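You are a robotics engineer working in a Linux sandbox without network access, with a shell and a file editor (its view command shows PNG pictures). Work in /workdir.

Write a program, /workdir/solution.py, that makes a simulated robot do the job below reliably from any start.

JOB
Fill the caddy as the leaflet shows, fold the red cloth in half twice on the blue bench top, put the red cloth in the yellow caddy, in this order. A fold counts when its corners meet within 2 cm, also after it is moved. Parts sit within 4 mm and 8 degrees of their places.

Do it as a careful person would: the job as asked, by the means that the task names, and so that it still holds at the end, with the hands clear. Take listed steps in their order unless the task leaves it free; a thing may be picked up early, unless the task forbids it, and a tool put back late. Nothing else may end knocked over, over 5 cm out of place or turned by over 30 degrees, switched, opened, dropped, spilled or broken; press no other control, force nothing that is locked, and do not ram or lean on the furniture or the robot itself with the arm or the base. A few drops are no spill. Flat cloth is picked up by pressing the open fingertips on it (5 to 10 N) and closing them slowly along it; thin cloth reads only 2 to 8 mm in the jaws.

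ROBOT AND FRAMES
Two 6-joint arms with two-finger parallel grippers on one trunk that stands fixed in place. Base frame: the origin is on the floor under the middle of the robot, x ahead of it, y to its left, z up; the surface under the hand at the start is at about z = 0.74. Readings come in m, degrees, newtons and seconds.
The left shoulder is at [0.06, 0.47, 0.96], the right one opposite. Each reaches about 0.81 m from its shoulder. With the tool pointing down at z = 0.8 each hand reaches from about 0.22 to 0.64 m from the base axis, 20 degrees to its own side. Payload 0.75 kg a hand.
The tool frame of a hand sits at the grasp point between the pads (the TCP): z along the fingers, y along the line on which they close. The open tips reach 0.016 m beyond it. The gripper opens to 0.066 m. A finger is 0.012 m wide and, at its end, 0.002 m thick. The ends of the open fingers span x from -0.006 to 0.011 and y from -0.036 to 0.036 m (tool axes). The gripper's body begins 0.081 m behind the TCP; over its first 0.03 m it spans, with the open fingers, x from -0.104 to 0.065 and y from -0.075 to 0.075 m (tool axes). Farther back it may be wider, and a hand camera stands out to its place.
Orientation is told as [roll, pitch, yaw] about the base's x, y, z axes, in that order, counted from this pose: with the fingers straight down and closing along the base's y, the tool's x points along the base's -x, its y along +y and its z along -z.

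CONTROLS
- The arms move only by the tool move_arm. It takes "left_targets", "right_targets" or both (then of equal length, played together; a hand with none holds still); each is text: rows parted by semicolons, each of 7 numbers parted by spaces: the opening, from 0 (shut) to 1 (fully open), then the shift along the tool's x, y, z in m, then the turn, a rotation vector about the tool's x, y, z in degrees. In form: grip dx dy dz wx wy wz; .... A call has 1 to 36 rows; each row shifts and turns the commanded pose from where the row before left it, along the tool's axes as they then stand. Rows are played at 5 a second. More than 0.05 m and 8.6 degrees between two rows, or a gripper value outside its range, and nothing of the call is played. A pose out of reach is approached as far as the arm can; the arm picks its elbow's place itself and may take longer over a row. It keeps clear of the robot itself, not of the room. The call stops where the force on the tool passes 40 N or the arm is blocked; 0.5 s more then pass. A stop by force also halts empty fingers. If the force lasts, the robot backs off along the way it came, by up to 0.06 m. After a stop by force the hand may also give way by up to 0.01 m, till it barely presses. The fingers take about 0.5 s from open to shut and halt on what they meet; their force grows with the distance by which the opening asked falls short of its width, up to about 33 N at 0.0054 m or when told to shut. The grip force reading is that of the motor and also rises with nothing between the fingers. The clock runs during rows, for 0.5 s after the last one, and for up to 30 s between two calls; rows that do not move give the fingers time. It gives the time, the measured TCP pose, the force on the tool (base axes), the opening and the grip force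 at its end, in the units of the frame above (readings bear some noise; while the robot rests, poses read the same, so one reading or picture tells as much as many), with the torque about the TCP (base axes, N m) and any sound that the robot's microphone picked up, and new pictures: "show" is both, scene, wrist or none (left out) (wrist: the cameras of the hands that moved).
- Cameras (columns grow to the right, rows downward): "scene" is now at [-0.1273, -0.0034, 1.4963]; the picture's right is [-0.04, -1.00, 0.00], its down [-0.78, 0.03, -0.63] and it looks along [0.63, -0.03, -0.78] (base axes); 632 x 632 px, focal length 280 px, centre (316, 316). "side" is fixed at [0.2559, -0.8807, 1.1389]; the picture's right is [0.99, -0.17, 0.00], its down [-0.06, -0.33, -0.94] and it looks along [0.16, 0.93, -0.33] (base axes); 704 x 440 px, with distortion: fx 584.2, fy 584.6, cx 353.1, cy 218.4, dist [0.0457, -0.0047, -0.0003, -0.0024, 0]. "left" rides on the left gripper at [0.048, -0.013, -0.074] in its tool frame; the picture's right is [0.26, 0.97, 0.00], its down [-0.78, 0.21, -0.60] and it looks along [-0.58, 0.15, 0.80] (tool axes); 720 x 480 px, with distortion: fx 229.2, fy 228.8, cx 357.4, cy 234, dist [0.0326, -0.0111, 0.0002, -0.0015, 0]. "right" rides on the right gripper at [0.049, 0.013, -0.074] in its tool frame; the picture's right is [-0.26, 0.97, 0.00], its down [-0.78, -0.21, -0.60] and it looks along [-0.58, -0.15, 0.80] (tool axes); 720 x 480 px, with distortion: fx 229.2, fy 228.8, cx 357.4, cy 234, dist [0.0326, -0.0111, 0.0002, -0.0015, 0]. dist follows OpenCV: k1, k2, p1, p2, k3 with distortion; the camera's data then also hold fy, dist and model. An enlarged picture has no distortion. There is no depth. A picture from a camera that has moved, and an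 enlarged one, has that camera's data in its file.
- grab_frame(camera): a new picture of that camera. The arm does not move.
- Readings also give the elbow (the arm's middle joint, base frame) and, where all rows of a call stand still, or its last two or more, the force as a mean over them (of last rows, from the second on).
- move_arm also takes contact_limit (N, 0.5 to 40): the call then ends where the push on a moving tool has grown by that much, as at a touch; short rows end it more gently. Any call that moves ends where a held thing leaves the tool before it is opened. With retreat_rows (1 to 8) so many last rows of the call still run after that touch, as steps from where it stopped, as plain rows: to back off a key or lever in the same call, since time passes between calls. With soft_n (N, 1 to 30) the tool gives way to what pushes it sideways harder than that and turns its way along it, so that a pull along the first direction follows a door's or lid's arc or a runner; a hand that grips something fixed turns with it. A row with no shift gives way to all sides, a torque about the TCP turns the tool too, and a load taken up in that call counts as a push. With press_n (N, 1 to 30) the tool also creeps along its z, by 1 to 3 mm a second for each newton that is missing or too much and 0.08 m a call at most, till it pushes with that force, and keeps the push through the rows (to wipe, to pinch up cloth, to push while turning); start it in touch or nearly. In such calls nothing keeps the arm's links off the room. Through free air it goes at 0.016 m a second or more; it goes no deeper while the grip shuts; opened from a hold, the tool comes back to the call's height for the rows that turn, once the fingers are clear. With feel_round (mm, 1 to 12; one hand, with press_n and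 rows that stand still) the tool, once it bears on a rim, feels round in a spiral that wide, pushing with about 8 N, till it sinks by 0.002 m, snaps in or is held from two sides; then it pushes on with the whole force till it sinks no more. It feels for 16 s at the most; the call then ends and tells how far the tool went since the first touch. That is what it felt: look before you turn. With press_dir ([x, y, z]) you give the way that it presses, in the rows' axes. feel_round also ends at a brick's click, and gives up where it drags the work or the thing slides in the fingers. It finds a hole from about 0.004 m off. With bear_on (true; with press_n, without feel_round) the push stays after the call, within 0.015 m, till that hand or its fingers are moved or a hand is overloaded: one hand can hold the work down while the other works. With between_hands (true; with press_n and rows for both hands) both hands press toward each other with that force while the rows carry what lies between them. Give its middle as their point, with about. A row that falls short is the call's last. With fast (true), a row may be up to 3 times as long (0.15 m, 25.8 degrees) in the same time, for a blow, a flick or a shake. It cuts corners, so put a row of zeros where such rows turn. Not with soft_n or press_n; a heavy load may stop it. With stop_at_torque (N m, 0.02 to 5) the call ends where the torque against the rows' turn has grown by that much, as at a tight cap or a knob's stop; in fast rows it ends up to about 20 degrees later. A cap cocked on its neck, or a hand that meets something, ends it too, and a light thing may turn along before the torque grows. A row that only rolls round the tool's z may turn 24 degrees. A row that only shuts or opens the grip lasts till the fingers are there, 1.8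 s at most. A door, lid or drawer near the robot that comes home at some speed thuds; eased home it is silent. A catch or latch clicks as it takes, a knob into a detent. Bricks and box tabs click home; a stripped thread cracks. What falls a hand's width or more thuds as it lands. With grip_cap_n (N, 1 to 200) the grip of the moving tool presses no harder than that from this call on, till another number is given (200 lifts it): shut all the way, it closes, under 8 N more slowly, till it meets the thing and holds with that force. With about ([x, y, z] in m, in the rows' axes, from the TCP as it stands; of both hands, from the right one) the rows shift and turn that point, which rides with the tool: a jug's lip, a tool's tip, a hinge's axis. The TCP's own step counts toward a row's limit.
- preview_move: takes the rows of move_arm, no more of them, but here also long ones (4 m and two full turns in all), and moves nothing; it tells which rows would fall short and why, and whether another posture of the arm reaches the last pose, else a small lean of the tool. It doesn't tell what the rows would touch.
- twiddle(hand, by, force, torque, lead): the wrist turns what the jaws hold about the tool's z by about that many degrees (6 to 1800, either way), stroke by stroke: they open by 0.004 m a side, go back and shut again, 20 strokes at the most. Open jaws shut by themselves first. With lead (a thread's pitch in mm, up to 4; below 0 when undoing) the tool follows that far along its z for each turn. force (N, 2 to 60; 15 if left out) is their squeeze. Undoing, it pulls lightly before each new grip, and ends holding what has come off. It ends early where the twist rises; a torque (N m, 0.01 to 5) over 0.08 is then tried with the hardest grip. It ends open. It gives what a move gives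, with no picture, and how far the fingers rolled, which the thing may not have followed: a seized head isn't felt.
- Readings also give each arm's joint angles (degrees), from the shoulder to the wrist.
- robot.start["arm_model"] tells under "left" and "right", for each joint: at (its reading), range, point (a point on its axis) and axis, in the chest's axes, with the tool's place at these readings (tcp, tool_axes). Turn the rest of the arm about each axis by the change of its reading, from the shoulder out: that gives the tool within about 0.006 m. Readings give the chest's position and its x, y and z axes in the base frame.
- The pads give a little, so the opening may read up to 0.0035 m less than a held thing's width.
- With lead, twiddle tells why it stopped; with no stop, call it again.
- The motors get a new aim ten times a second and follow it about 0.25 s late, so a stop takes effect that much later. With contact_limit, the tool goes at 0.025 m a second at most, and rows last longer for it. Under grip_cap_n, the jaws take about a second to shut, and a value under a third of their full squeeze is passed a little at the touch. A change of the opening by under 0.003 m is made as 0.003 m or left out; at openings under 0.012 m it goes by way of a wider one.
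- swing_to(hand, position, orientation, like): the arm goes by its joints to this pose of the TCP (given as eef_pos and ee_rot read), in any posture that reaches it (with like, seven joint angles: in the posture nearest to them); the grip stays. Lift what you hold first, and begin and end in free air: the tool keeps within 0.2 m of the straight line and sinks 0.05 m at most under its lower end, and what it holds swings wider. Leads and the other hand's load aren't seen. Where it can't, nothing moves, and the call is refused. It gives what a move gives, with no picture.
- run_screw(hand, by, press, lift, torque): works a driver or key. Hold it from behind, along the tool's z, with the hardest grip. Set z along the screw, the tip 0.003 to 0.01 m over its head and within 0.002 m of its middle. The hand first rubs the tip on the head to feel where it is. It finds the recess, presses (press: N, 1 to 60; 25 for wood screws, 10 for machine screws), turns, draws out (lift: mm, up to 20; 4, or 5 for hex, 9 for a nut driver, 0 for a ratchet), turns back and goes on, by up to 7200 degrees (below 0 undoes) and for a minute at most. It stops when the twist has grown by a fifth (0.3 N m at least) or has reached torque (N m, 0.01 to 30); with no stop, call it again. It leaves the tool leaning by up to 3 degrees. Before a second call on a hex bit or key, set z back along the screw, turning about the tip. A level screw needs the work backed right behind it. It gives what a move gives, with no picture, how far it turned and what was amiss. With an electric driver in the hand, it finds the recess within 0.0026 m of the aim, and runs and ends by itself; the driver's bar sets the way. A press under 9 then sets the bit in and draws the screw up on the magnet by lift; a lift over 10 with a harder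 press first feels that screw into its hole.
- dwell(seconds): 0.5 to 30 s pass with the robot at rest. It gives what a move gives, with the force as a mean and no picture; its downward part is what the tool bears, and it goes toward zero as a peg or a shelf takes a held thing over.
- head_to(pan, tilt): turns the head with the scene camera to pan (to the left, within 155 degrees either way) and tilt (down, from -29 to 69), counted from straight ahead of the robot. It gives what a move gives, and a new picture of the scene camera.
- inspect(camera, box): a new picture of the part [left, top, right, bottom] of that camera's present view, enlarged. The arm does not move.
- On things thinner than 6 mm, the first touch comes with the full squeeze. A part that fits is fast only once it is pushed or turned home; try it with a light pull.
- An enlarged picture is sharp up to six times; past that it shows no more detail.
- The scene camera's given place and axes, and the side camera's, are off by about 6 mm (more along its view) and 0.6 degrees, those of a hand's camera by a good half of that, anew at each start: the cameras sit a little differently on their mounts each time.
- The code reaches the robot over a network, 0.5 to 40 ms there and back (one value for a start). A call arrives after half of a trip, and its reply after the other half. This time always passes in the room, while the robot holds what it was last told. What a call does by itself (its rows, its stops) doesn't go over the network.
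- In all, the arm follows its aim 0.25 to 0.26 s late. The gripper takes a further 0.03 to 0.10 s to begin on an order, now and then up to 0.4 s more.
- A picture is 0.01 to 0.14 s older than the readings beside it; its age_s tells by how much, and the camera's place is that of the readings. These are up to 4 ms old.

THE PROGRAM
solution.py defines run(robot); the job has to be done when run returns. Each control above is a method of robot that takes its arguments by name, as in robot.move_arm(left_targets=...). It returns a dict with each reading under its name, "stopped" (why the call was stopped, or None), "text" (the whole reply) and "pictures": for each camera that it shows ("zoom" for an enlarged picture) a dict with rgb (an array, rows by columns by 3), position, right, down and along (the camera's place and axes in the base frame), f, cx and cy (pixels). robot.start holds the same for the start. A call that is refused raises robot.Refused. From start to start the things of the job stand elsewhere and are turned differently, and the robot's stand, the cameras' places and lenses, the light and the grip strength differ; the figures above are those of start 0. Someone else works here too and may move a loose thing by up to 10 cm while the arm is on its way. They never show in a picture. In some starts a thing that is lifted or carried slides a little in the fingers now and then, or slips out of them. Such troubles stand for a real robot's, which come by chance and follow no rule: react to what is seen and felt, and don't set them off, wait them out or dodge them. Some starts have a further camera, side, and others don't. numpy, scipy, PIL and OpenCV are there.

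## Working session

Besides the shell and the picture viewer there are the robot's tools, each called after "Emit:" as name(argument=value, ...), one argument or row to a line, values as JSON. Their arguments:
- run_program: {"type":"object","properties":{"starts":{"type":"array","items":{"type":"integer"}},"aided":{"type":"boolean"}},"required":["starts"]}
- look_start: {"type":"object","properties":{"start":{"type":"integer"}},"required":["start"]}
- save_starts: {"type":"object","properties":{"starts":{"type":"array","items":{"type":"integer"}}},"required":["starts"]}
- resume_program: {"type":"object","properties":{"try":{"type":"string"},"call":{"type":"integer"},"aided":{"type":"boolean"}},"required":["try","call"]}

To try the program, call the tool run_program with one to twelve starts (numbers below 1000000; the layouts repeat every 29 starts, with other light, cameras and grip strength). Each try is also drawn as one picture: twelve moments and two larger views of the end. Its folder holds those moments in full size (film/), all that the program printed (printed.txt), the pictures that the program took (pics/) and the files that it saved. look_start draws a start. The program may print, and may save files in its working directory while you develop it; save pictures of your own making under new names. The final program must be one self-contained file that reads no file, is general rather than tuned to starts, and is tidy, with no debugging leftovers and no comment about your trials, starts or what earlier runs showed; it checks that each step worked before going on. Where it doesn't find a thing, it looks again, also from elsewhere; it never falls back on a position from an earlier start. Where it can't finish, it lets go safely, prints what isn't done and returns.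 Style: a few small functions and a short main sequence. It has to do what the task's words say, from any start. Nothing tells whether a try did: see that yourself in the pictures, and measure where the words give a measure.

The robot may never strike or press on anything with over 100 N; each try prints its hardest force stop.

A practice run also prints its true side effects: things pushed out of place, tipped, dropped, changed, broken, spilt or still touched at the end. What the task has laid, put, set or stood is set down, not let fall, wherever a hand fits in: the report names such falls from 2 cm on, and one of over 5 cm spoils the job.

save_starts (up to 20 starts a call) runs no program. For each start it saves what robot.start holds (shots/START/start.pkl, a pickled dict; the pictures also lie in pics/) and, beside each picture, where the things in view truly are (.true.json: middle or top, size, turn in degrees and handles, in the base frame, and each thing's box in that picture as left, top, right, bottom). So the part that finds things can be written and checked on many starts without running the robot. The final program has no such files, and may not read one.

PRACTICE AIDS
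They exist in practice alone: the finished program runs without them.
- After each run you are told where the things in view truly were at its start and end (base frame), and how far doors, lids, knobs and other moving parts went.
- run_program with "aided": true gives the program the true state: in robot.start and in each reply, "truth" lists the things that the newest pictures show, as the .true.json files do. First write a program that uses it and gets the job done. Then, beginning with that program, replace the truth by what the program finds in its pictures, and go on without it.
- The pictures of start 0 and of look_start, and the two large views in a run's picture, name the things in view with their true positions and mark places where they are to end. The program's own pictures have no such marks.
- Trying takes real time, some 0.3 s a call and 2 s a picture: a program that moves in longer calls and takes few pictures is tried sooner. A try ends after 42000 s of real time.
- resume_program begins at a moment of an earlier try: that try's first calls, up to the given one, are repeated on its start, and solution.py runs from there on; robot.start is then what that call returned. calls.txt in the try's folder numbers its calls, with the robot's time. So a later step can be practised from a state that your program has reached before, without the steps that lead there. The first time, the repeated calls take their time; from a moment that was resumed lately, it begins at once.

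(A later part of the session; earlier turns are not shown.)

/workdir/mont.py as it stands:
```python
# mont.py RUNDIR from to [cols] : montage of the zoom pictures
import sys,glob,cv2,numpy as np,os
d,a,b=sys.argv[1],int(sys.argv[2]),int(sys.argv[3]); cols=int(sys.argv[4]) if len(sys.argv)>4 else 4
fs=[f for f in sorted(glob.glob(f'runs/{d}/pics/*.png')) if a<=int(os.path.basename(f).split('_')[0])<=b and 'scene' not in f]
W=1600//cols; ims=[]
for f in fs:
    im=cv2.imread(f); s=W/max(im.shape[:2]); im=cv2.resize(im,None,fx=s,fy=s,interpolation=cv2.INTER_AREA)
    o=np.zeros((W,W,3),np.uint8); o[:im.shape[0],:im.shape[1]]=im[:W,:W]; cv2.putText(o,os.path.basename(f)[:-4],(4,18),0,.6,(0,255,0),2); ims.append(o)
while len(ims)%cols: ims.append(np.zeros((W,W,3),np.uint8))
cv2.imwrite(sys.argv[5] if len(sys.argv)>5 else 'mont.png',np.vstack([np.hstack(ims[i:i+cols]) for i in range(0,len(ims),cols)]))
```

Emit:
run_program(
  starts=[420,421,422,423,426,427,428,429,430,431,432,434],
  aided=true,
)

```text
start 420: the program ran to its end; ended at 408 s after 372 calls; force stops 0; side effects: none; picture: runs/168_start420/film.png
truly, at the start (base frame, m): red capped bottle middle [0.285, -0.339, 0.782], turned -99.0 degrees; green capped bottle middle [0.22, -0.378, 0.782], turned 176.0 degrees; blue capped bottle middle [0.285, -0.238, 0.782], turned -159.0 degrees; purple capped bottle middle [0.408, -0.484, 0.782], turned 85.0 degrees; small spirit bottle middle [0.252, -0.16, 0.785], turned 67.0 degrees; thermometer case middle [0.606, -0.09, 0.807], turned -92.0 degrees; black labelling marker middle [0.608, -0.042, 0.807], turned -92.0 degrees; red cloth middle [0.387, 0.146, 0.741], its own corners [[0.242, 0.352, 0.741], [0.225, -0.03, 0.742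], [0.523, -0.053, 0.741], [0.54, 0.328, 0.741]], 100% lying open; blue bench top top [0.56, 0.005, 0.74], turned -90.0 degrees; yellow caddy top [0.455, -0.272, 0.745], turned -90.0 degrees; yellow caddy middle [0.455, -0.3, 0.757], turned -90.0 degrees
truly, at the end (base frame, m): red capped bottle middle [0.356, -0.399, 0.787], turned -119.0 degrees; green capped bottle middle [0.403, -0.4, 0.787], turned 156.0 degrees; blue capped bottle middle [0.45, -0.399, 0.787], turned 159.0 degrees; purple capped bottle middle [0.419, -0.454, 0.778], turned 71.0 degrees; small spirit bottle middle [0.535, -0.401, 0.789], turned -31.0 degrees; thermometer case middle [0.564, -0.383, 0.807], turned -137.0 degrees; black labelling marker middle [0.564, -0.418, 0.807], turned -102.0 degrees; red cloth middle [0.387, 0.146, 0.741], its own corners [[0.242, 0.352, 0.741], [0.225, -0.03, 0.742], [0.523, -0.053, 0.741], [0.54, 0.328, 0.741]], 100% lying open; blue bench top top [0.56, 0.005, 0.74], turned -90.0 degrees; yellow caddy top [0.455, -0.272, 0.745], turned -90.0 degrees

start 421: the program ran to its end; ended at 696 s after 629 calls; force stops 0; side effects: none; picture: runs/168_start421/film.png
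truly, at the start (base frame, m): red capped bottle middle [0.269, -0.39, 0.782], turned 78.0 degrees; green capped bottle middle [0.504, -0.156, 0.782], turned 27.0 degrees; blue capped bottle middle [0.258, -0.124, 0.782], turned -127.0 degrees; purple capped bottle middle [0.266, -0.27, 0.782], turned -100.0 degrees; small spirit bottle middle [0.333, -0.142, 0.785], turned -177.0 degrees; thermometer case middle [0.601, -0.099, 0.807], turned -97.0 degrees; black labelling marker middle [0.606, -0.051, 0.807], turned -97.0 degrees; red cloth middle [0.405, 0.165, 0.741], its own corners [[0.226, 0.342, 0.741], [0.277, -0.037, 0.742], [0.574, -0.007, 0.741], [0.524, 0.372, 0.741]], 100% lying open; blue bench top top [0.56, 0.005, 0.74], turned -90.0 degrees; yellow caddy top [0.47, -0.416, 0.745], turned 52.0 degrees; yellow caddy middle [0.487, -0.394, 0.757], turned 52.0 degrees; pen stand middle [0.603, -0.075, 0.755], turned -97.0 degrees
truly, at the end (base frame, m): red capped bottle middle [0.623, -0.384, 0.787], turned 84.0 degrees; green capped bottle middle [0.586, -0.354, 0.787], turned 16.0 degrees; blue capped bottle middle [0.55, -0.323, 0.787], turned -159.0 degrees; purple capped bottle middle [0.514, -0.294, 0.787], turned -129.0 degrees; small spirit bottle middle [0.484, -0.269, 0.789], turned 161.0 degrees; thermometer case middle [0.449, -0.265, 0.807], turned -96.0 degrees; black labelling marker middle [0.472, -0.238, 0.807], turned -118.0 degrees; red cloth middle [0.468, -0.418, 0.755], its own corners [[0.356, -0.43, 0.752], [0.359, -0.436, 0.746], [0.354, -0.428, 0.747], [0.362, -0.427, 0.75]], 25% lying open; blue bench top top [0.56, 0.005, 0.74], turned -90.0 degrees; yellow caddy top [0.464, -0.419, 0.745], turned 50.0 degrees

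start 422: the program ran to its end; ended at 695 s after 619 calls; force stops 0; side effects: none; picture: runs/168_start422/film.png
truly, at the start (base frame, m): red capped bottle middle [0.245, -0.377, 0.782], turned -179.0 degrees; green capped bottle middle [0.29, -0.186, 0.782], turned -55.0 degrees; blue capped bottle middle [0.268, -0.467, 0.782], turned 67.0 degrees; purple capped bottle middle [0.285, -0.256, 0.782], turned -70.0 degrees; small spirit bottle middle [0.296, -0.33, 0.785], turned 51.0 degrees; thermometer case middle [0.594, -0.124, 0.807], turned -88.0 degrees; black labelling marker middle [0.593, -0.076, 0.807], turned -88.0 degrees; red cloth middle [0.383, 0.118, 0.741], its own corners [[0.239, 0.324, 0.741], [0.221, -0.058, 0.742], [0.518, -0.081, 0.741], [0.537, 0.3, 0.741]], 100% lying open; blue bench top top [0.56, 0.005, 0.74], turned -90.0 degrees; yellow caddy top [0.521, -0.32, 0.745], turned -121.0 degrees; yellow caddy middle [0.507, -0.344, 0.757], turned -121.0 degrees; pen stand middle [0.593, -0.1, 0.755], turned -88.0 degrees
truly, at the end (base frame, m): red capped bottle middle [0.373, -0.414, 0.787], turned 180.0 degrees; green capped bottle middle [0.415, -0.434, 0.787], turned -89.0 degrees; blue capped bottle middle [0.458, -0.452, 0.787], turned 84.0 degrees; purple capped bottle middle [0.501, -0.471, 0.787], turned -103.0 degrees; small spirit bottle middle [0.534, -0.486, 0.789], turned 68.0 degrees; thermometer case middle [0.569, -0.482, 0.807], turned -151.0 degrees; black labelling marker middle [0.555, -0.515, 0.808], turned -120.0 degrees; red cloth middle [0.516, -0.334, 0.75], its own corners [[0.625, -0.294, 0.751], [0.621, -0.301, 0.746], [0.623, -0.297, 0.748], [0.618, -0.3, 0.749]],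 27% lying open; blue bench top top [0.56, 0.005, 0.74], turned -90.0 degrees; yellow caddy top [0.515, -0.337, 0.745], turned -114.0 degrees

start 423: the program ran to its end; ended at 607 s after 556 calls; force stops 0; side effects: none; picture: runs/168_start423/film.png
truly, at the start (base frame, m): red capped bottle middle [0.284, -0.278, 0.782], turned 172.0 degrees; green capped bottle middle [0.231, 0.011, 0.782], turned -156.0 degrees; blue capped bottle middle [0.329, -0.41, 0.782], turned 44.0 degrees; purple capped bottle middle [0.265, -0.171, 0.782], turned 130.0 degrees; small spirit bottle middle [0.48, -0.023, 0.785], turned 166.0 degrees; thermometer case middle [0.608, 0.017, 0.807], turned -90.0 degrees; black labelling marker middle [0.608, 0.065, 0.807], turned -90.0 degrees; red cloth middle [0.415, 0.232, 0.741], its own corners [[0.245, 0.417, 0.741], [0.277, 0.036, 0.742], [0.576, 0.052, 0.741], [0.544, 0.433, 0.741]], 100% lying open; blue bench top top [0.56, 0.105, 0.74], turned -90.0 degrees; yellow caddy top [0.455, -0.172, 0.745], turned -90.0 degrees; yellow caddy middle [0.455, -0.2, 0.757], turned -90.0 degrees
truly, at the end (base frame, m): red capped bottle middle [0.357, -0.3, 0.787], turned 162.0 degrees; green capped bottle middle [0.403, -0.301, 0.787], turned 155.0 degrees; blue capped bottle middle [0.449, -0.3, 0.787], turned 54.0 degrees; purple capped bottle middle [0.497, -0.3, 0.787], turned 99.0 degrees; small spirit bottle middle [0.535, -0.3, 0.789], turned -174.0 degrees; thermometer case middle [0.563, -0.284, 0.807], turned -99.0 degrees; black labelling marker middle [0.563, -0.319, 0.808], turned -121.0 degrees; red cloth middle [0.355, 0.576, 0.741], its own corners [[0.451, 0.754, 0.722], [0.39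, 0.385, 0.741], [0.393, 0.377, 0.742], [0.448, 0.752, 0.734]], 52% lying open; blue bench top top [0.56, 0.105, 0.74], turned -90.0 degrees; yellow caddy top [0.455, -0.172, 0.745], turned -90.0 degrees; blue cool pack middle [0.31, -0.905, 0.748], turned -6.0 degrees

start 426: the program ran to its end; ended at 807 s after 698 calls; force stops 0; side effects: none; picture: runs/168_start426/film.png
truly, at the start (base frame, m): red capped bottle middle [0.25, -0.37, 0.782], turned -162.0 degrees; green capped bottle middle [0.357, -0.086, 0.782], turned -113.0 degrees; blue capped bottle middle [0.317, -0.362, 0.782], turned -67.0 degrees; purple capped bottle middle [0.346, -0.226, 0.782], turned -123.0 degrees; small spirit bottle middle [0.342, -0.148, 0.785], turned -35.0 degrees; thermometer case middle [0.61, -0.069, 0.807], turned -84.0 degrees; black labelling marker middle [0.606, -0.021, 0.807], turned -84.0 degrees; red cloth middle [0.397, 0.171, 0.741], its own corners [[0.242, 0.369, 0.741], [0.245, -0.014, 0.742], [0.543, -0.021, 0.741], [0.541, 0.361, 0.741]], 100% lying open; blue bench top top [0.56, 0.055, 0.74], turned -90.0 degrees; yellow caddy top [0.567, -0.257, 0.745], turned 178.0 degrees; yellow caddy middle [0.539, -0.256, 0.757], turned 178.0 degrees; pen stand middle [0.608, -0.045, 0.755], turned -84.0 degrees
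truly, at the end (base frame, m): red capped bottle middle [0.458, -0.143, 0.787], turned -178.0 degrees; green capped bottle middle [0.456, -0.189, 0.787], turned -153.0 degrees; blue capped bottle middle [0.45, -0.237, 0.787], turned -57.0 degrees; purple capped bottle middle [0.446, -0.283, 0.787], turned -142.0 degrees; small spirit bottle middle [0.443, -0.321, 0.789], turned -67.0 degrees; thermometer case middle [0.457, -0.353, 0.807], turned -105.0 degrees; black labelling marker middle [0.423, -0.349, 0.808], turned -84.0 degrees; red cloth middle [0.574, -0.255, 0.752], its own corners [[0.653, -0.337, 0.751], [0.652, -0.334, 0.746], [0.648, -0.342, 0.747], [0.645, -0.332, 0.75]], 26% lying open; blue bench top top [0.56, 0.055, 0.74], turned -90.0 degrees; yellow caddy top [0.577, -0.254, 0.745], turned 175.0 degrees

start 427: the program ran to its end; ended at 657 s after 590 calls; force stops 0; side effects: none; picture: runs/168_start427/film.png
truly, at the start (base frame, m): red capped bottle middle [0.276, -0.443, 0.782], turned 178.0 degrees; green capped bottle middle [0.284, -0.244, 0.782], turned 101.0 degrees; blue capped bottle middle [0.326, -0.587, 0.782], turned 141.0 degrees; purple capped bottle middle [0.334, -0.172, 0.782], turned 89.0 degrees; small spirit bottle middle [0.439, -0.173, 0.785], turned -179.0 degrees; thermometer case middle [0.614, -0.236, 0.807], turned -87.0 degrees; black labelling marker middle [0.612, -0.188, 0.807], turned -87.0 degrees; red cloth middle [0.377, 0.079, 0.741], its own corners [[0.209, 0.266, 0.741], [0.237, -0.115, 0.742], [0.536, -0.102, 0.741], [0.508, 0.278, 0.741]], 100% lying open; blue bench top top [0.56, -0.045, 0.74], turned -90.0 degrees; yellow caddy top [0.447, -0.434, 0.745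], turned 91.0 degrees; yellow caddy middle [0.447, -0.406, 0.757], turned 91.0 degrees; pen stand middle [0.613, -0.212, 0.755], turned -87.0 degrees
truly, at the end (base frame, m): red capped bottle middle [0.561, -0.338, 0.787], turned -126.0 degrees; green capped bottle middle [0.514, -0.332, 0.787], turned 124.0 degrees; blue capped bottle middle [0.467, -0.326, 0.787], turned -135.0 degrees; purple capped bottle middle [0.42, -0.321, 0.787], turned 53.0 degrees; small spirit bottle middle [0.383, -0.316, 0.789], turned 165.0 degrees; thermometer case middle [0.352, -0.331, 0.807], turned -83.0 degrees; black labelling marker middle [0.355, -0.295, 0.808], turned -96.0 degrees; red cloth middle [0.455, -0.447, 0.756], its own corners [[0.367, -0.52, 0.751], [0.373, -0.519, 0.746], [0.363, -0.515, 0.747], [0.371, -0.512, 0.749]], 25% lying open; blue bench top top [0.56, -0.045, 0.74], turned -90.0 degrees; yellow caddy top [0.447, -0.453, 0.745], turned 83.0 degrees; yellow caddy middle [0.45, -0.425, 0.757], turned 83.0 degrees

start 428: the program ran to its end; ended at 853 s after 726 calls; force stops 0; side effects: none; picture: runs/168_start428/film.png
truly, at the start (base frame, m): red capped bottle middle [0.297, -0.306, 0.782], turned -107.0 degrees; green capped bottle middle [0.274, -0.135, 0.782], turned -90.0 degrees; blue capped bottle middle [0.319, -0.209, 0.782], turned -173.0 degrees; purple capped bottle middle [0.34, -0.522, 0.782], turned 178.0 degrees; small spirit bottle middle [0.29, -0.4, 0.785], turned 161.0 degrees; thermometer case middle [0.663, -0.127, 0.807], turned -81.0 degrees; black labelling marker middle [0.655, -0.08, 0.807], turned -81.0 degrees; red cloth middle [0.388, 0.114, 0.741], its own corners [[0.209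, 0.29, 0.741], [0.261, -0.089, 0.742], [0.558, -0.057, 0.741], [0.506, 0.321, 0.741]], 100% lying open; blue bench top top [0.56, 0.005, 0.74], turned -90.0 degrees; yellow caddy top [0.554, -0.321, 0.745], turned 172.0 degrees; yellow caddy middle [0.526, -0.317, 0.757], turned 172.0 degrees; pen stand middle [0.659, -0.104, 0.755], turned -81.0 degrees; leaflet middle [0.727, 0.201, 0.873], turned -99.0 degrees
truly, at the end (base frame, m): red capped bottle middle [0.453, -0.207, 0.787], turned -113.0 degrees; green capped bottle middle [0.444, -0.253, 0.787], turned -126.0 degrees; blue capped bottle middle [0.435, -0.299, 0.787], turned 164.0 degrees; purple capped bottle middle [0.426, -0.346, 0.787], turned -157.0 degrees; small spirit bottle middle [0.419, -0.383, 0.789], turned 150.0 degrees; thermometer case middle [0.43, -0.416, 0.807], turned -104.0 degrees; black labelling marker middle [0.396, -0.409, 0.807], turned -66.0 degrees; red cloth middle [0.565, -0.334, 0.751], its own corners [[0.624, -0.43, 0.751], [0.618, -0.425, 0.746], [0.622, -0.433, 0.748], [0.624, -0.431, 0.75]], 28% lying open; blue bench top top [0.56, 0.005, 0.74], turned -90.0 degrees; yellow caddy top [0.56, -0.329, 0.745], turned 169.0 degrees

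start 429: the program ran to its end; ended at 739 s after 659 calls; force stops 0; side effects: none; picture: runs/168_start429/film.png
truly, at the start (base frame, m): red capped bottle middle [0.268, -0.536, 0.782], turned 158.0 degrees; green capped bottle middle [0.476, -0.12, 0.782], turned 154.0 degrees; blue capped bottle middle [0.276, -0.342, 0.782], turned -62.0 degrees; purple capped bottle middle [0.237, -0.421, 0.782], turned -87.0 degrees; small spirit bottle middle [0.385, -0.136, 0.785], turned 146.0 degrees; thermometer case middle [0.615, -0.082, 0.807], turned -71.0 degrees; black labelling marker middle [0.599, -0.037, 0.807], turned -71.0 degrees; red cloth middle [0.385, 0.134, 0.741], its own corners [[0.227, 0.329, 0.741], [0.236, -0.053, 0.742], [0.534, -0.055, 0.741], [0.526, 0.327, 0.741]], 100% lying open; blue bench top top [0.56, 0.005, 0.74], turned -90.0 degrees; yellow caddy top [0.453, -0.36, 0.745], turned 12.0 degrees; yellow caddy middle [0.48, -0.354, 0.757], turned 12.0 degrees; pen stand middle [0.607, -0.06, 0.755], turned -71.0 degrees
truly, at the end (base frame, m): red capped bottle middle [0.596, -0.429, 0.787], turned 179.0 degrees; green capped bottle middle [0.586, -0.383, 0.787], turned 125.0 degrees; blue capped bottle middle [0.575, -0.337, 0.787], turned -82.0 degrees; purple capped bottle middle [0.566, -0.291, 0.787], turned -88.0 degrees; small spirit bottle middle [0.558, -0.256, 0.789], turned 118.0 degrees; thermometer case middle [0.534, -0.23, 0.807], turned -66.0 degrees; black labelling marker middle [0.568, -0.222, 0.808], turned -164.0 degrees; red cloth middle [0.459, -0.365, 0.753], its own corners [[0.36, -0.305, 0.751], [0.373, -0.301, 0.746], [0.365, -0.301, 0.748], [0.367, -0.305, 0.749]],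 26% lying open; blue bench top top [0.56, 0.005, 0.74], turned -90.0 degrees; yellow caddy top [0.45, -0.36, 0.745], turned 12.0 degrees

start 430: the program ran to its end; ended at 834 s after 717 calls; force stops 0; side effects: none; picture: runs/168_start430/film.png
truly, at the start (base frame, m): red capped bottle middle [0.28, -0.271, 0.782], turned 38.0 degrees; green capped bottle middle [0.263, -0.107, 0.782], turned -157.0 degrees; blue capped bottle middle [0.361, -0.404, 0.782], turned 89.0 degrees; purple capped bottle middle [0.434, -0.023, 0.782], turned 118.0 degrees; small spirit bottle middle [0.528, -0.03, 0.785], turned 12.0 degrees; thermometer case middle [0.597, 0.017, 0.807], turned -102.0 degrees; black labelling marker middle [0.607, 0.064, 0.807], turned -102.0 degrees; red cloth middle [0.386, 0.219, 0.741], its own corners [[0.214, 0.403, 0.741], [0.25, 0.022, 0.742], [0.548, 0.041, 0.741], [0.513, 0.421, 0.741]], 100% lying open; blue bench top top [0.56, 0.105, 0.74], turned -90.0 degrees; yellow caddy top [0.51, -0.223, 0.745], turned 166.0 degrees; yellow caddy middle [0.483, -0.216, 0.757], turned 166.0 degrees; pen stand middle [0.602, 0.04, 0.755], turned -102.0 degrees
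truly, at the end (base frame, m): red capped bottle middle [0.42, -0.078, 0.787], turned -1.0 degrees; green capped bottle middle [0.404, -0.121, 0.787], turned 161.0 degrees; blue capped bottle middle [0.387, -0.166, 0.787], turned 97.0 degrees; purple capped bottle middle [0.37, -0.21, 0.787], turned 102.0 degrees; small spirit bottle middle [0.358, -0.244, 0.789], turned -3.0 degrees; thermometer case middle [0.365, -0.28, 0.807], turned -150.0 degrees; black labelling marker middle [0.331, -0.267, 0.807], turned -156.0 degrees; red cloth middle [0.507, -0.207, 0.752], its own corners [[0.546, -0.308, 0.752], [0.547, -0.311, 0.746], [0.545, -0.321, 0.747], [0.546, -0.303, 0.749]], 27% lying open; blue bench top top [0.56, 0.105, 0.74], turned -90.0 degrees; yellow caddy top [0.506, -0.214, 0.745], turned 160.0 degrees; blue cool pack middle [0.31, -0.905, 0.748], turned -6.0 degrees

start 431: the program ran to its end; ended at 784 s after 691 calls; force stops 0; side effects: none; picture: runs/168_start431/film.png
truly, at the start (base frame, m): red capped bottle middle [0.274, -0.332, 0.782], turned -130.0 degrees; green capped bottle middle [0.273, -0.052, 0.782], turned -88.0 degrees; blue capped bottle middle [0.34, -0.419, 0.782], turned 169.0 degrees; purple capped bottle middle [0.272, -0.188, 0.782], turned 21.0 degrees; small spirit bottle middle [0.237, -0.244, 0.785], turned 54.0 degrees; thermometer case middle [0.599, -0.02, 0.807], turned -84.0 degrees; black labelling marker middle [0.595, 0.027, 0.807], turned -84.0 degrees; red cloth middle [0.403, 0.221, 0.741], its own corners [[0.24, 0.412, 0.741], [0.259, 0.03, 0.742], [0.557, 0.036, 0.741], [0.539, 0.417, 0.741]], 100% lying open; blue bench top top [0.56, 0.105, 0.74], turned -90.0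 degrees; yellow caddy top [0.455, -0.172, 0.745], turned -90.0 degrees; yellow caddy middle [0.455, -0.2, 0.757], turned -90.0 degrees; pen stand middle [0.597, 0.004, 0.755], turned -84.0 degrees; leaflet middle [0.748, 0.189, 0.873], turned -91.0 degrees
truly, at the end (base frame, m): red capped bottle middle [0.371, -0.31, 0.787], turned -122.0 degrees; green capped bottle middle [0.418, -0.305, 0.787], turned -113.0 degrees; blue capped bottle middle [0.465, -0.301, 0.787], turned -177.0 degrees; purple capped bottle middle [0.512, -0.297, 0.787], turned -3.0 degrees; small spirit bottle middle [0.549, -0.294, 0.789], turned 83.0 degrees; thermometer case middle [0.577, -0.273, 0.807], turned -124.0 degrees; black labelling marker middle [0.58, -0.308, 0.808], turned -113.0 degrees; red cloth middle [0.462, -0.167, 0.75], its own corners [[0.537, -0.084, 0.752], [0.532, -0.08, 0.746], [0.542, -0.081, 0.746], [0.529, -0.089, 0.75]], 28% lying open; blue bench top top [0.56, 0.105, 0.74], turned -90.0 degrees; yellow caddy top [0.458, -0.173, 0.745], turned -85.0 degrees; blue cool pack middle [0.31, -0.905, 0.748], turned -6.0 degrees

start 432: the program ran to its end; ended at 775 s after 640 calls; force stops 0; side effects: none; picture: runs/168_start432/film.png
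truly, at the start (base frame, m): red capped bottle middle [0.277, -0.309, 0.782], turned 68.0 degrees; green capped bottle middle [0.304, -0.063, 0.782], turned 6.0 degrees; blue capped bottle middle [0.363, -0.399, 0.782], turned 19.0 degrees; purple capped bottle middle [0.257, -0.128, 0.782], turned -160.0 degrees; small spirit bottle middle [0.481, -0.031, 0.785], turned 89.0 degrees; thermometer case middle [0.607, -0.023, 0.807], turned -87.0 degrees; black labelling marker middle [0.605, 0.024, 0.807], turned -87.0 degrees; red cloth middle [0.414, 0.266, 0.741], its own corners [[0.259, 0.464, 0.741], [0.261, 0.082, 0.742], [0.56, 0.074, 0.741], [0.558, 0.456, 0.741]], 100% lying open; blue bench top top [0.56, 0.105, 0.74], turned -90.0 degrees; yellow caddy top [0.445, -0.22, 0.745], turned 0.0 degrees; yellow caddy middle [0.473, -0.22, 0.757], turned 0.0 degrees; pen stand middle [0.606, 0.001, 0.755], turned -87.0 degrees
truly, at the end (base frame, m): red capped bottle middle [0.572, -0.314, 0.787], turned 48.0 degrees; green capped bottle middle [0.571, -0.266, 0.787], turned -35.0 degrees; blue capped bottle middle [0.571, -0.218, 0.787], turned 33.0 degrees; purple capped bottle middle [0.568, -0.172, 0.787], turned 171.0 degrees; small spirit bottle middle [0.568, -0.135, 0.789], turned 71.0 degrees; thermometer case middle [0.55, -0.106, 0.807], turned -34.0 degrees; black labelling marker middle [0.585, -0.104, 0.807], turned -123.0 degrees; red cloth middle [0.442, -0.213, 0.751], its own corners [[0.359, -0.132, 0.751], [0.368, -0.137, 0.746], [0.361, -0.131, 0.748], [0.363, -0.136, 0.749]], 28% lying open; blue bench top top [0.56, 0.105, 0.74], turned -90.0 degrees; yellow caddy top [0.442, -0.217, 0.745], turned 1.0 degrees; blue cool pack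 middle [0.31, -0.905, 0.748], turned -6.0 degrees

start 434: the program ran to its end; ended at 766 s after 663 calls; force stops 0; side effects: none; picture: runs/168_start434/film.png
truly, at the start (base frame, m): red capped bottle middle [0.336, -0.406, 0.782], turned -97.0 degrees; green capped bottle middle [0.446, -0.541, 0.782], turned -136.0 degrees; blue capped bottle middle [0.352, -0.308, 0.782], turned -153.0 degrees; purple capped bottle middle [0.453, -0.121, 0.782], turned -34.0 degrees; small spirit bottle middle [0.337, -0.247, 0.785], turned 89.0 degrees; thermometer case middle [0.589, -0.17, 0.807], turned -99.0 degrees; black labelling marker middle [0.596, -0.122, 0.807], turned -99.0 degrees; red cloth middle [0.419, 0.154, 0.741], its own corners [[0.247, 0.337, 0.741], [0.284, -0.044, 0.742], [0.582, -0.024, 0.741], [0.545, 0.356, 0.741]], 100% lying open; blue bench top top [0.56, 0.005, 0.74], turned -90.0 degrees; yellow caddy top [0.593, -0.339, 0.745], turned -178.0 degrees; yellow caddy middle [0.565, -0.34, 0.757], turned -178.0 degrees; pen stand middle [0.593, -0.146, 0.755], turned -99.0 degrees; leaflet middle [0.758, 0.078, 0.873], turned -88.0 degrees
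truly, at the end (base frame, m): red capped bottle middle [0.471, -0.245, 0.787], turned -104.0 degrees; green capped bottle middle [0.471, -0.292, 0.787], turned -109.0 degrees; blue capped bottle middle [0.471, -0.339, 0.787], turned -159.0 degrees; purple capped bottle middle [0.471, -0.387, 0.787], turned -66.0 degrees; small spirit bottle middle [0.471, -0.425, 0.789], turned 57.0 degrees; thermometer case middle [0.49, -0.453, 0.807], turned -123.0 degrees; black labelling marker middle [0.454, -0.454, 0.807], turned -123.0 degrees; red cloth middle [0.591, -0.348, 0.75], its own corners [[0.668, -0.431, 0.752], [0.666, -0.426, 0.746], [0.665, -0.437, 0.746], [0.665, -0.431, 0.75]], 28% lying open; blue bench top top [0.56, 0.005, 0.74], turned -90.0 degrees; yellow caddy top [0.599, -0.344, 0.745], turned -179.0 degrees
```

```bash
cd /workdir; python3 sm.py 168 | sed -E 's/\{[^}]*\}//g' | cut -c1-330; python3 t133.py 168 168; sed -n '/SAVE fold1/,$p' runs/168_start423/log.txt | grep -v "^felt\|^sight" | cut -c1-170 | head -60
```

```text
420 L14  <ped in row 7 (right hand): the held thing left> ~ma1 Stopped, because not in its hole: purple
421 L15 ~ma1 FILL@340  Q-14/-9 f1:10/10 d[-1,0] f2:12 1h turn:11 prepat:10 in:10 bay:10 1h bay:10 The job is done.
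422 L16 FILL@303  Q13/9 f1:9/9 d[1,-2] f2:10 1h turn:10 prepat:7 in:11 bay:11 1h bay:9 The job is done.
423 L17 %sp- ~th2 ~ma1 FILL@421  Q7/4 f1:11/9 <cloth doesn't slide to the bench's edge> Stopped, because the cloth is out of shape
426 L20 ~th2 ~ma1 %ma- FILL@393  Q-6/3 f1:12/9 d[1,4] f2:11 3h turn:12 prepat:10 in:11 bay:11 2h bay:11 The job is done.
427 L21 FILL@295  Q-4/2 f1:12/9 d[1,1] f2:10 1h turn:9 prepat:10 in:10 bay:10 1h bay:11 The job is done.
428 L22 %sp+ ~th1 ~ma1 FILL@368  Q-2/0 f1:9/12 d[4,1] f2:12 3h turn:12 prepat:9 in:12 bay:12 3h bay:9 The job is done.
429 L23 ~th0 ~ma1 %ma+ FILL@387  Q-5/1 f1:10/13 d[4,-3] f2:15 1h turn:14 prepat:12 in:13 bay:13 1h bay:14 The job is done.
430 L24 ~th1 ~ma1 FILL@380  Q-9/-3 f1:11/12 d[-3,3] f2:13 2h turn:15 prepat:19 in:18 bay:18 2h bay:18 The job is done.
431 L25 ~th1 ~ma1 FILL@387  Q-4/2 f1:14/12 d[-6,4] f2:17 2h turn:16 prepat:16 in:15 bay:15 2h bay:16 The job is done.
432 L26 %pu+ %bl+ ~th1 %th+ ~ma0 %ma+ FILL@408  Q-2/1 f1:8/12 d[-1,0] f2:12 1h turn:12 prepat:9 in:12 bay:12 1h bay:11 The job is done.
434 L28 FILL@303  Q-6/1 f1:10/14 d[3,1] f2:13 2h turn:13 prepat:9 in:9 bay:9 3h bay:11 The job is done.
brink missy missa len oh0 oh3 e0 e3 drawn s0 s3 dx apex
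168/429 646 -2 1 391 27 19 -13 0 3 -5 -4 1 26
168/432 722 -3 0 389 34 26 -10 0 3 -4 -3 -3 22
168/434 636 -2 -1 390 34 26 -11 1 2 -6 -4 0 23
168/427 576 -2 -2 388 36 26 -12 -1 2 -5 -5 -5 22
168/426 671 1 -1 389 36 28 -14 -3 0 -4 -5 -2 24
168/428 628 0 0 388 36 28 -12 -1 2 -6 -4 1 24
168/422 622 -4 1 385 37 31 -11 -1 2 -4 -3 -3 23
168/431 730 0 -1 392 38 26 -13 1 0 -5 -2 3 25
168/421 638 0 -2 390 38 28 -13 -1 1 -5 -3 -2 24
168/430 729 2 0 390 43 32 -15 -2 0 -5 -3 2 24
SAVE fold1 482.5
C see 483.6 [460, 395, 1] rel [[1, -383, 0], [6, -390, 1], [-3, -10, 2]] S 390 pairs 11 9 0.759 0.53 
  seen [[9, 9], [9, 4], [3, 3], [1, 3]] box-own [-137, -7] [-134, -7] size [139, 382] 1
brink 0.721
C see 504.6 [460, 395, 1] rel [[1, -383, 0], [6, -390, 1], [-3, -10, 2]] S 390 pairs 11 9 0.759 0.53 
  seen [[9, 9], [10, 4], [2, 2], [2, 3]] box-own [-137, -7] [-134, -7] size [138, 382] 1
edge [  15.2 -356.4    1. ] 0.39
F edge [[-5, -2, 1], [-8, -12, 3], [-10, -385, 1], [-6, -392, 2]] d [2, 382] S 390 0.0656
slid l t 522.0 [0.378 0.689 0.758] [-0.2 -2.3 -0.9  0.1 -0.  -0.4] F [-6.3, -7.9, 11.6] gap 0.0656 0.1
C see 527.5 [447, 733, -4] rel [[-72, -374, 5], [-69, -383, 6], [-5, -8, 6]] S 389 pairs 11 10 0.759 0.53 
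  seen [[0, -4], [11, 9], [3, 6], [-2, -1]] box-own [-144, 17] [-134, 22] size [144, 354] -9
edge [  1.5 -13.6  -9.8] 0.39
F edge [[-3, -8, -4], [-7, -17, 2], [-10, -388, 1], [-6, -397, 2]] d [3, 380] S 389 0.0656
slid l t 536.6 [0.375 0.691 0.759] [-0.6  0.  -0.5 -0.3  0.1  0.1] F [-9.1, -4.0, 8.4] gap 0.0656 0.1
C see 542.0 [452, 738, -11] rel [[-69, -372, 12], [-66, -380, 13], [-3, -5, 12]] S 386 pairs 13 9 0.762 0.52 
  seen [[1, -5], [11, 10], [4, 7], [0, -1]] box-own [-144, 11] [-133, 24] size [146, 343] -9
edge [ 10.6  -5.9 -10. ] 0.39
F edge [[-7, -11, -11], [-9, -17, 1], [-10, -389, 1], [-6, -397, 2]] d [0, 379] S 386 0.0656
slid l t 551.0 [0.374 0.694 0.759] [-0.7  3.  -0.5  0.1 -0.2 -0.2] F [6.3, 9.9, 5.9] gap 0.0656 0.1
C see 556.4 [452, 740, -11] rel [[-67, -372, 12], [-64, -380, 13], [-4, -4, 11]] S 385 pairs 12 9 0.762 0.52 
  seen [[5, 2], [10, 10], [4, 6], [-2, -2]] box-own [-146, 9] [-134, 22] size [139, 353] -9
edge [ 8.8 -3.6 -9.4] 0.39
F edge [[-5, -11, -11], [-9, -16, 0], [-10, -389, 1], [-6, -396, 2]] d [1, 379] S 385 0.0656
slid l t 564.8 [0.375 0.694 0.758] [-1.1  2.6 -0.9  0.  -0.1  0.1] F [8.0, 9.4, 4.2] gap 0.0656 0.0
C see 570.2 [451, 742, -15] rel [[-63, -371, 16], [-59, -379, 17], [-4, -3, 12]] S 384 pairs 13 9 0.761 0.52 
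  seen [[2, -3], [10, 11], [3, 6], [-4, -5]] box-own [-148, 1] [-134, 20] size [140, 345] -8
edge [ 7.7 -0.2 -8.8] 0.39
F edge [[-5, -13, -15], [-9, -16, -3], [-10, -388, 1], [-5, -396, 2]] d [1, 378] S 384 0.0656
slid l t 581.3 [0.376 0.695 0.758] [ 0.9  3.6 -1.   0.6 -0.4 -0.3] F [5.4, 7.7, 8.2] gap 0.066 0.1
C see 586.7 [457, 741, -15] rel [[-68, -369, 16], [-65, -378, 17], [-3, -3, 12]] S 384 pairs 13 10 0.762 0.51 
  seen [[-2, -9], [9, 11], [3, 7], [-2, -5]] box-own [-149, -7] [-135, 21] size [144, 335] -9
edge [14.1 -0.7 -9.7] 0.39
F edge [[-5, -13, -15], [-8, -17, -3], [-10, -388, 1], [-5, -396, 2]] d [1, 377] S 384 0.0656
slid l t 594.9 [0.375 0.694 0.758] [-0.2  2.9 -0.6  0.4  0.1 -0.6] F [8.7, 8.3, 3.1] gap 0.0656 0.0
the cloth doesn't slide to the bench's edge; trying again
C see 604.1 [453, 742, -18] rel [[-63, -369, 19], [-60, -377, 20], [-3, -2, 12]] S 382 pairs 13 9 0.761 0.52 
  seen [[-1, -10], [10, 9], [4, 7], [2, -14]] box-own [-146, -9] [-134, 21] size [147, 331] -8
Traceback (most recent call last):
  File "solution.py", line 2157, in run
    step(cell)
    ~~~~^^^^^^
  File "solution.py", line 2121, in fold
    persist(cell, second_fold, persist(cell, Brink, END_GRIP), till=lambda: halved(cell, size / (2, 1), 1))
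    ~~~~~~~^^^^^^^^^^^^^^^^^^^^^^^^^^^^^^^^^^^^^^^^^^^^^^^^^^^^^^^^^^^^^^^^^^^^^^^^^^^^^^^^^^^^^^^^^^^^^^^^
  File "solution.py", line 2084, in persist
    if till and till():
                ~~~~^^
  File "solution.py", line 2121, in <lambda>
    persist(cell, second_fold, persist(cell, Brink, END_GRIP), till=lambda: halved(cell, size / (2, 1), 1))
                                                                            ~~~~~~^^^^^^^^^^^^^^^^^^^^^^^^
  File "solution.py", line 2097, in halved
    raise Trouble("the cloth is out of shape")
<run_path>.Trouble: the cloth is out of shape

over 167 0.4
goal [ 0.453 -0.212] [np.int64(0)]
Stopped, because the cloth is out of shape. Not done: fold the cloth, put the cloth in the caddy, check it all.
```

```bash
cd /workdir && grep -n "purple" runs/168_start420/log.txt | grep -v "^[0-9]*:cand" | cut -c1-200 | head -20; tail -12 runs/168_start420/log.txt | cut -c1-200
```

```text
13:loc purple [ 0.408 -0.485  0.74 ] (array([ 0.4, -1.1,  0.1]), 5, 0)
15:take purple right 1.0 [-1.3  3.1 -2.4  0.   0.  -0. ]
269:<run_path>.Trouble: not in its hole: purple
271:Stopped, because not in its hole: purple. Not done: fill the caddy, fold the cloth, put the cloth in the caddy, check it all.
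cand purple 0.1 0.23 [ 0.402 -0.504  0.756] [0.592 0.806 0.022]
cand purple 0.1 0.32 [0.709 0.127 0.761] [ 0.88  -0.472 -0.044]
cand purple 0.1 0.25 [ 0.47  -0.399  0.756] [-0.115 -0.99   0.077]
Traceback (most recent call last):
  File "solution.py", line 2157, in run
    step(cell)
    ~~~~^^^^^^
  File "solution.py", line 1371, in fill
    raise Trouble(f"not in its hole: {', '.join(part.name for part in left)}")
<run_path>.Trouble: not in its hole: purple

Stopped, because not in its hole: purple. Not done: fill the caddy, fold the cloth, put the cloth in the caddy, check it all.
```

View /workdir/runs/168_start420/film.png

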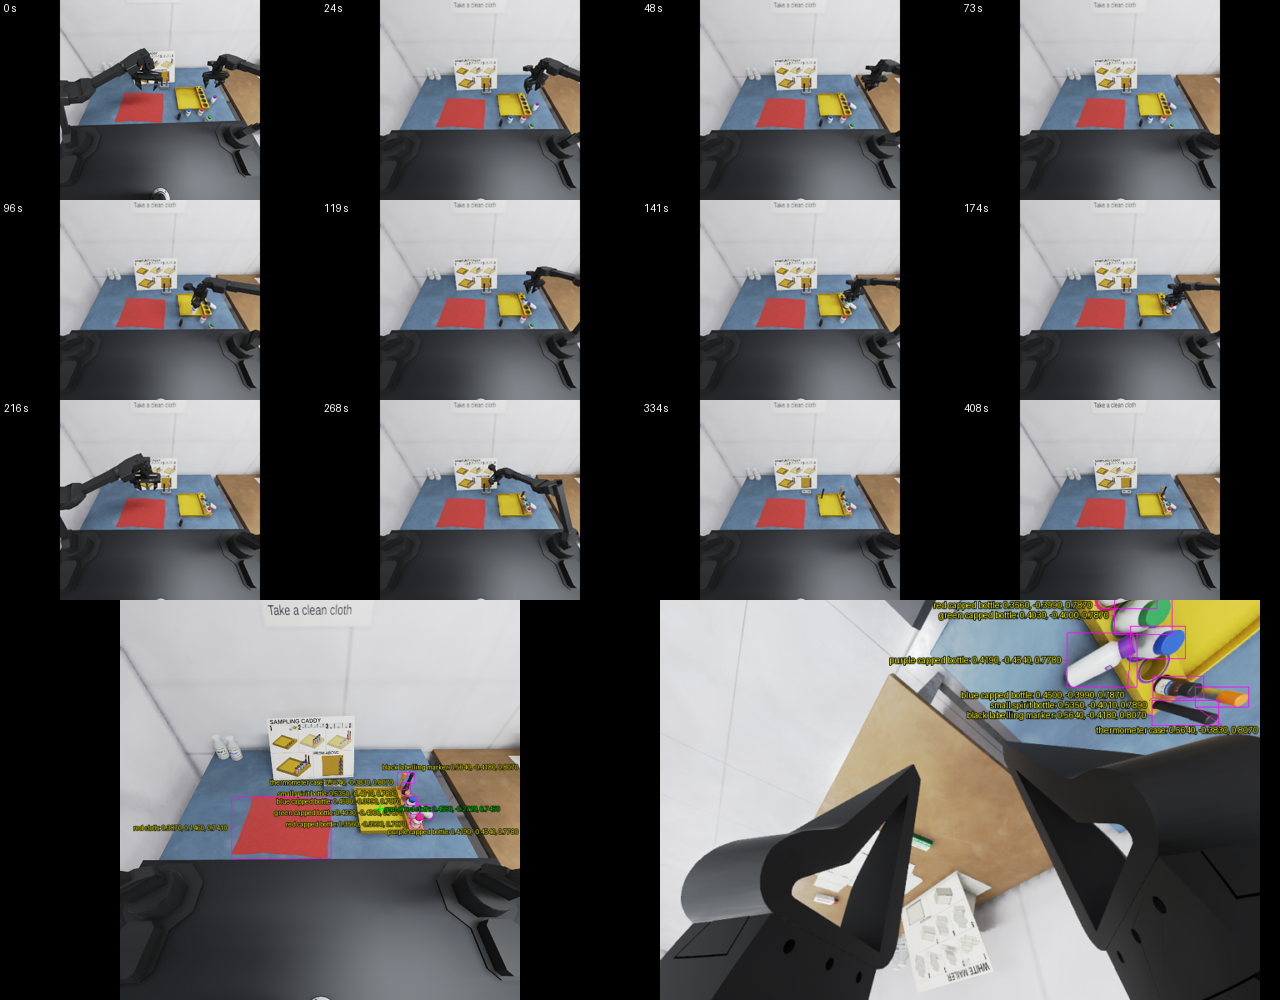

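```bash
cd /workdir && ls runs/168_start423/pics | grep png | tail -36 | tr '\n' ' '; sed -n '/SAVE fold1/,$p' runs/168_start423/log.txt | grep  "^felt\|^sight\|^slid" | cut -c1-170 | head -14; n=$(ls runs/168_start423/pics | grep png | tail -30 | head -1 | cut -d_ -f1); python3 mont.py 168_start423 $n 999 5; sed -n 13,40p runs/168_start420/log.txt | cut -c1-200
```

```text
444_left.png 447_right.png 451_zoom.png 463_zoom.png 469_zoom.png 470_zoom.png 477_zoom.png 480_zoom.png 485_scene.png 486_zoom.png 488_scene.png 489_zoom.png 490_scene.png 491_zoom.png 508_scene.png 509_zoom.png 512_left.png 525_scene.png 526_zoom.png 529_left.png 538_scene.png 539_zoom.png 542_left.png 551_scene.png 552_zoom.png 555_left.png 563_scene.png 564_zoom.png 567_left.png 578_scene.png 579_zoom.png 582_left.png 594_scene.png 595_zoom.png 598_scene.png 599_zoom.png felt [-0. -1.] [-2, -1, -2] [6.9, 7.3, 14.3]
felt [-1. -0.] [0, 2, 1] [5.5, 19.6, -9.2]
sight left 79 138 [ 3.   2.7 -9.7  0.2 -0.2  0.3] True
felt [-0. -1.] [-3, 1, -5] [-1.2, -0.1, 7.3]
felt [-0. -1.] [1, -1, -2] [-4.3, 1.6, 2.6]
slid l t 522.0 [0.378 0.689 0.758] [-0.2 -2.3 -0.9  0.1 -0.  -0.4] F [-6.3, -7.9, 11.6] gap 0.0656 0.1
sight left 64 104 [ 1.4 -3.9 -3.8 -0.1 -0.1 -0.1] True
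felt [-0. -1.] [-2, 2, -1] [3.2, 1.1, 12.9]
slid l t 536.6 [0.375 0.691 0.759] [-0.6  0.  -0.5 -0.3  0.1  0.1] F [-9.1, -4.0, 8.4] gap 0.0656 0.1
sight left 67 105 [ 1.5 -0.1 -3.4 -0.2 -0.  -0.3] True
felt [-0. -1.] [-1, 0, -1] [4.6, 3.2, 9.1]
slid l t 551.0 [0.374 0.694 0.759] [-0.7  3.  -0.5  0.1 -0.2 -0.2] F [6.3, 9.9, 5.9] gap 0.0656 0.1
sight left 67 107 [ 0.7  0.2 -3.6 -0.2 -0.  -0.1] True
felt [-0. -1.] [0, -2, -1] [6.1, 3.5, 10.5]
loc purple [ 0.408 -0.485  0.74 ] (array([ 0.4, -1.1,  0.1]), 5, 0)
plan right [ 0.496 -0.399  0.745] [ 0.  0. 10.] 
take purple right 1.0 [-1.3  3.1 -2.4  0.   0.  -0. ]
shut r t 42.6 [ 0.407 -0.482  0.823] [-0.8 -0.2 -1.4 -0.3  0.1  0.3] F [-0.2, -0.5, 6.7] gap 0.0262 22.2
STOP 45.1 stopped in row 7 (right hand): the held thing left the tool; the commanded pose is now the [([0.4098, -0.4834, 0.9109], [1.2, 0.5, -0.8])]
opened r t 46.5 [ 0.408 -0.482  0.911] [-0.1 -0.  -0.   0.   0.   0. ] F [0.9, 0.2, 0.4] gap 0.015 0.1
stopped in row 7 (right hand): the held thing left the tool; the commanded pose is now the measured one; trying again
over 208 0.2
cand purple 0.003 0.28 [ 0.411 -0.405  0.74 ] [ 0.002 -0.002  1.   ]
cand purple 0.06 0.39 [ 0.412 -0.412  0.741] [-0.078 -0.004  0.997]
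cand purple 0.003 0.37 [ 0.415 -0.409  0.743] [-0.     0.001  1.   ]
cand purple 0.06 0.34 [ 0.412 -0.416  0.743] [-0.021 -0.025  0.999]
cand purple 0.003 0.24 [ 0.411 -0.392  0.741] [-0.002  0.003  1.   ]
cand purple 0.06 0.19 [ 0.408 -0.386  0.744] [-0.014  0.04   0.999]
cand purple 0.1 0.4 [ 0.403 -0.497  0.752] [0.688 0.716 0.116]
cand purple 0.1 0.35 [0.703 0.106 0.758] [ 0.968 -0.252 -0.006]
cand purple 0.1 0.34 [ 0.41  -0.499  0.754] [0.561 0.825 0.061]
cand purple 0.1 0.21 [ 0.462 -0.391  0.76 ] [-0.233 -0.973 -0.007]
cand purple 0.1 0.34 [0.716 0.111 0.751] [ 0.964 -0.254  0.083]
cand purple 0.1 0.16 [ 0.57  -0.464  0.754] [-0.491  0.871  0.028]
over 207 0.2
cand blue 0.003 0.93 [ 0.283 -0.238  0.74 ] [-0.     0.003  1.   ]
loc blue [ 0.283 -0.238  0.74 ] (array([0.3, 0.4, 0.7]), -111, 0)
plan right [ 0.449 -0.399  0.745] [ 0. 50. 10.] 
take blue right 0.96 [ 0.1 -1.6 -2.1  0.  -0.2  0. ]
shut r t 93.6 [ 0.284 -0.239  0.823] [ 0.6 -0.6 -2.   0.1 -0.1  0.7] F [-0.3, 1.5, 8.7] gap 0.0265 24.4
held 1 0.9 0.9 [ 2.4  0.9  1.9  0.5 -0.7  0. ] [ 2.4  0.9  1.9  0.5 -0.7  0. ] foot [-0.6 -0.3 83.1] cap [ 0.5 -0.1 -3.9]
hole 47 [-1.  -0.6 -0.9 -0.2 -0.5 -0. ] [-1.   1.4  0.5]
```

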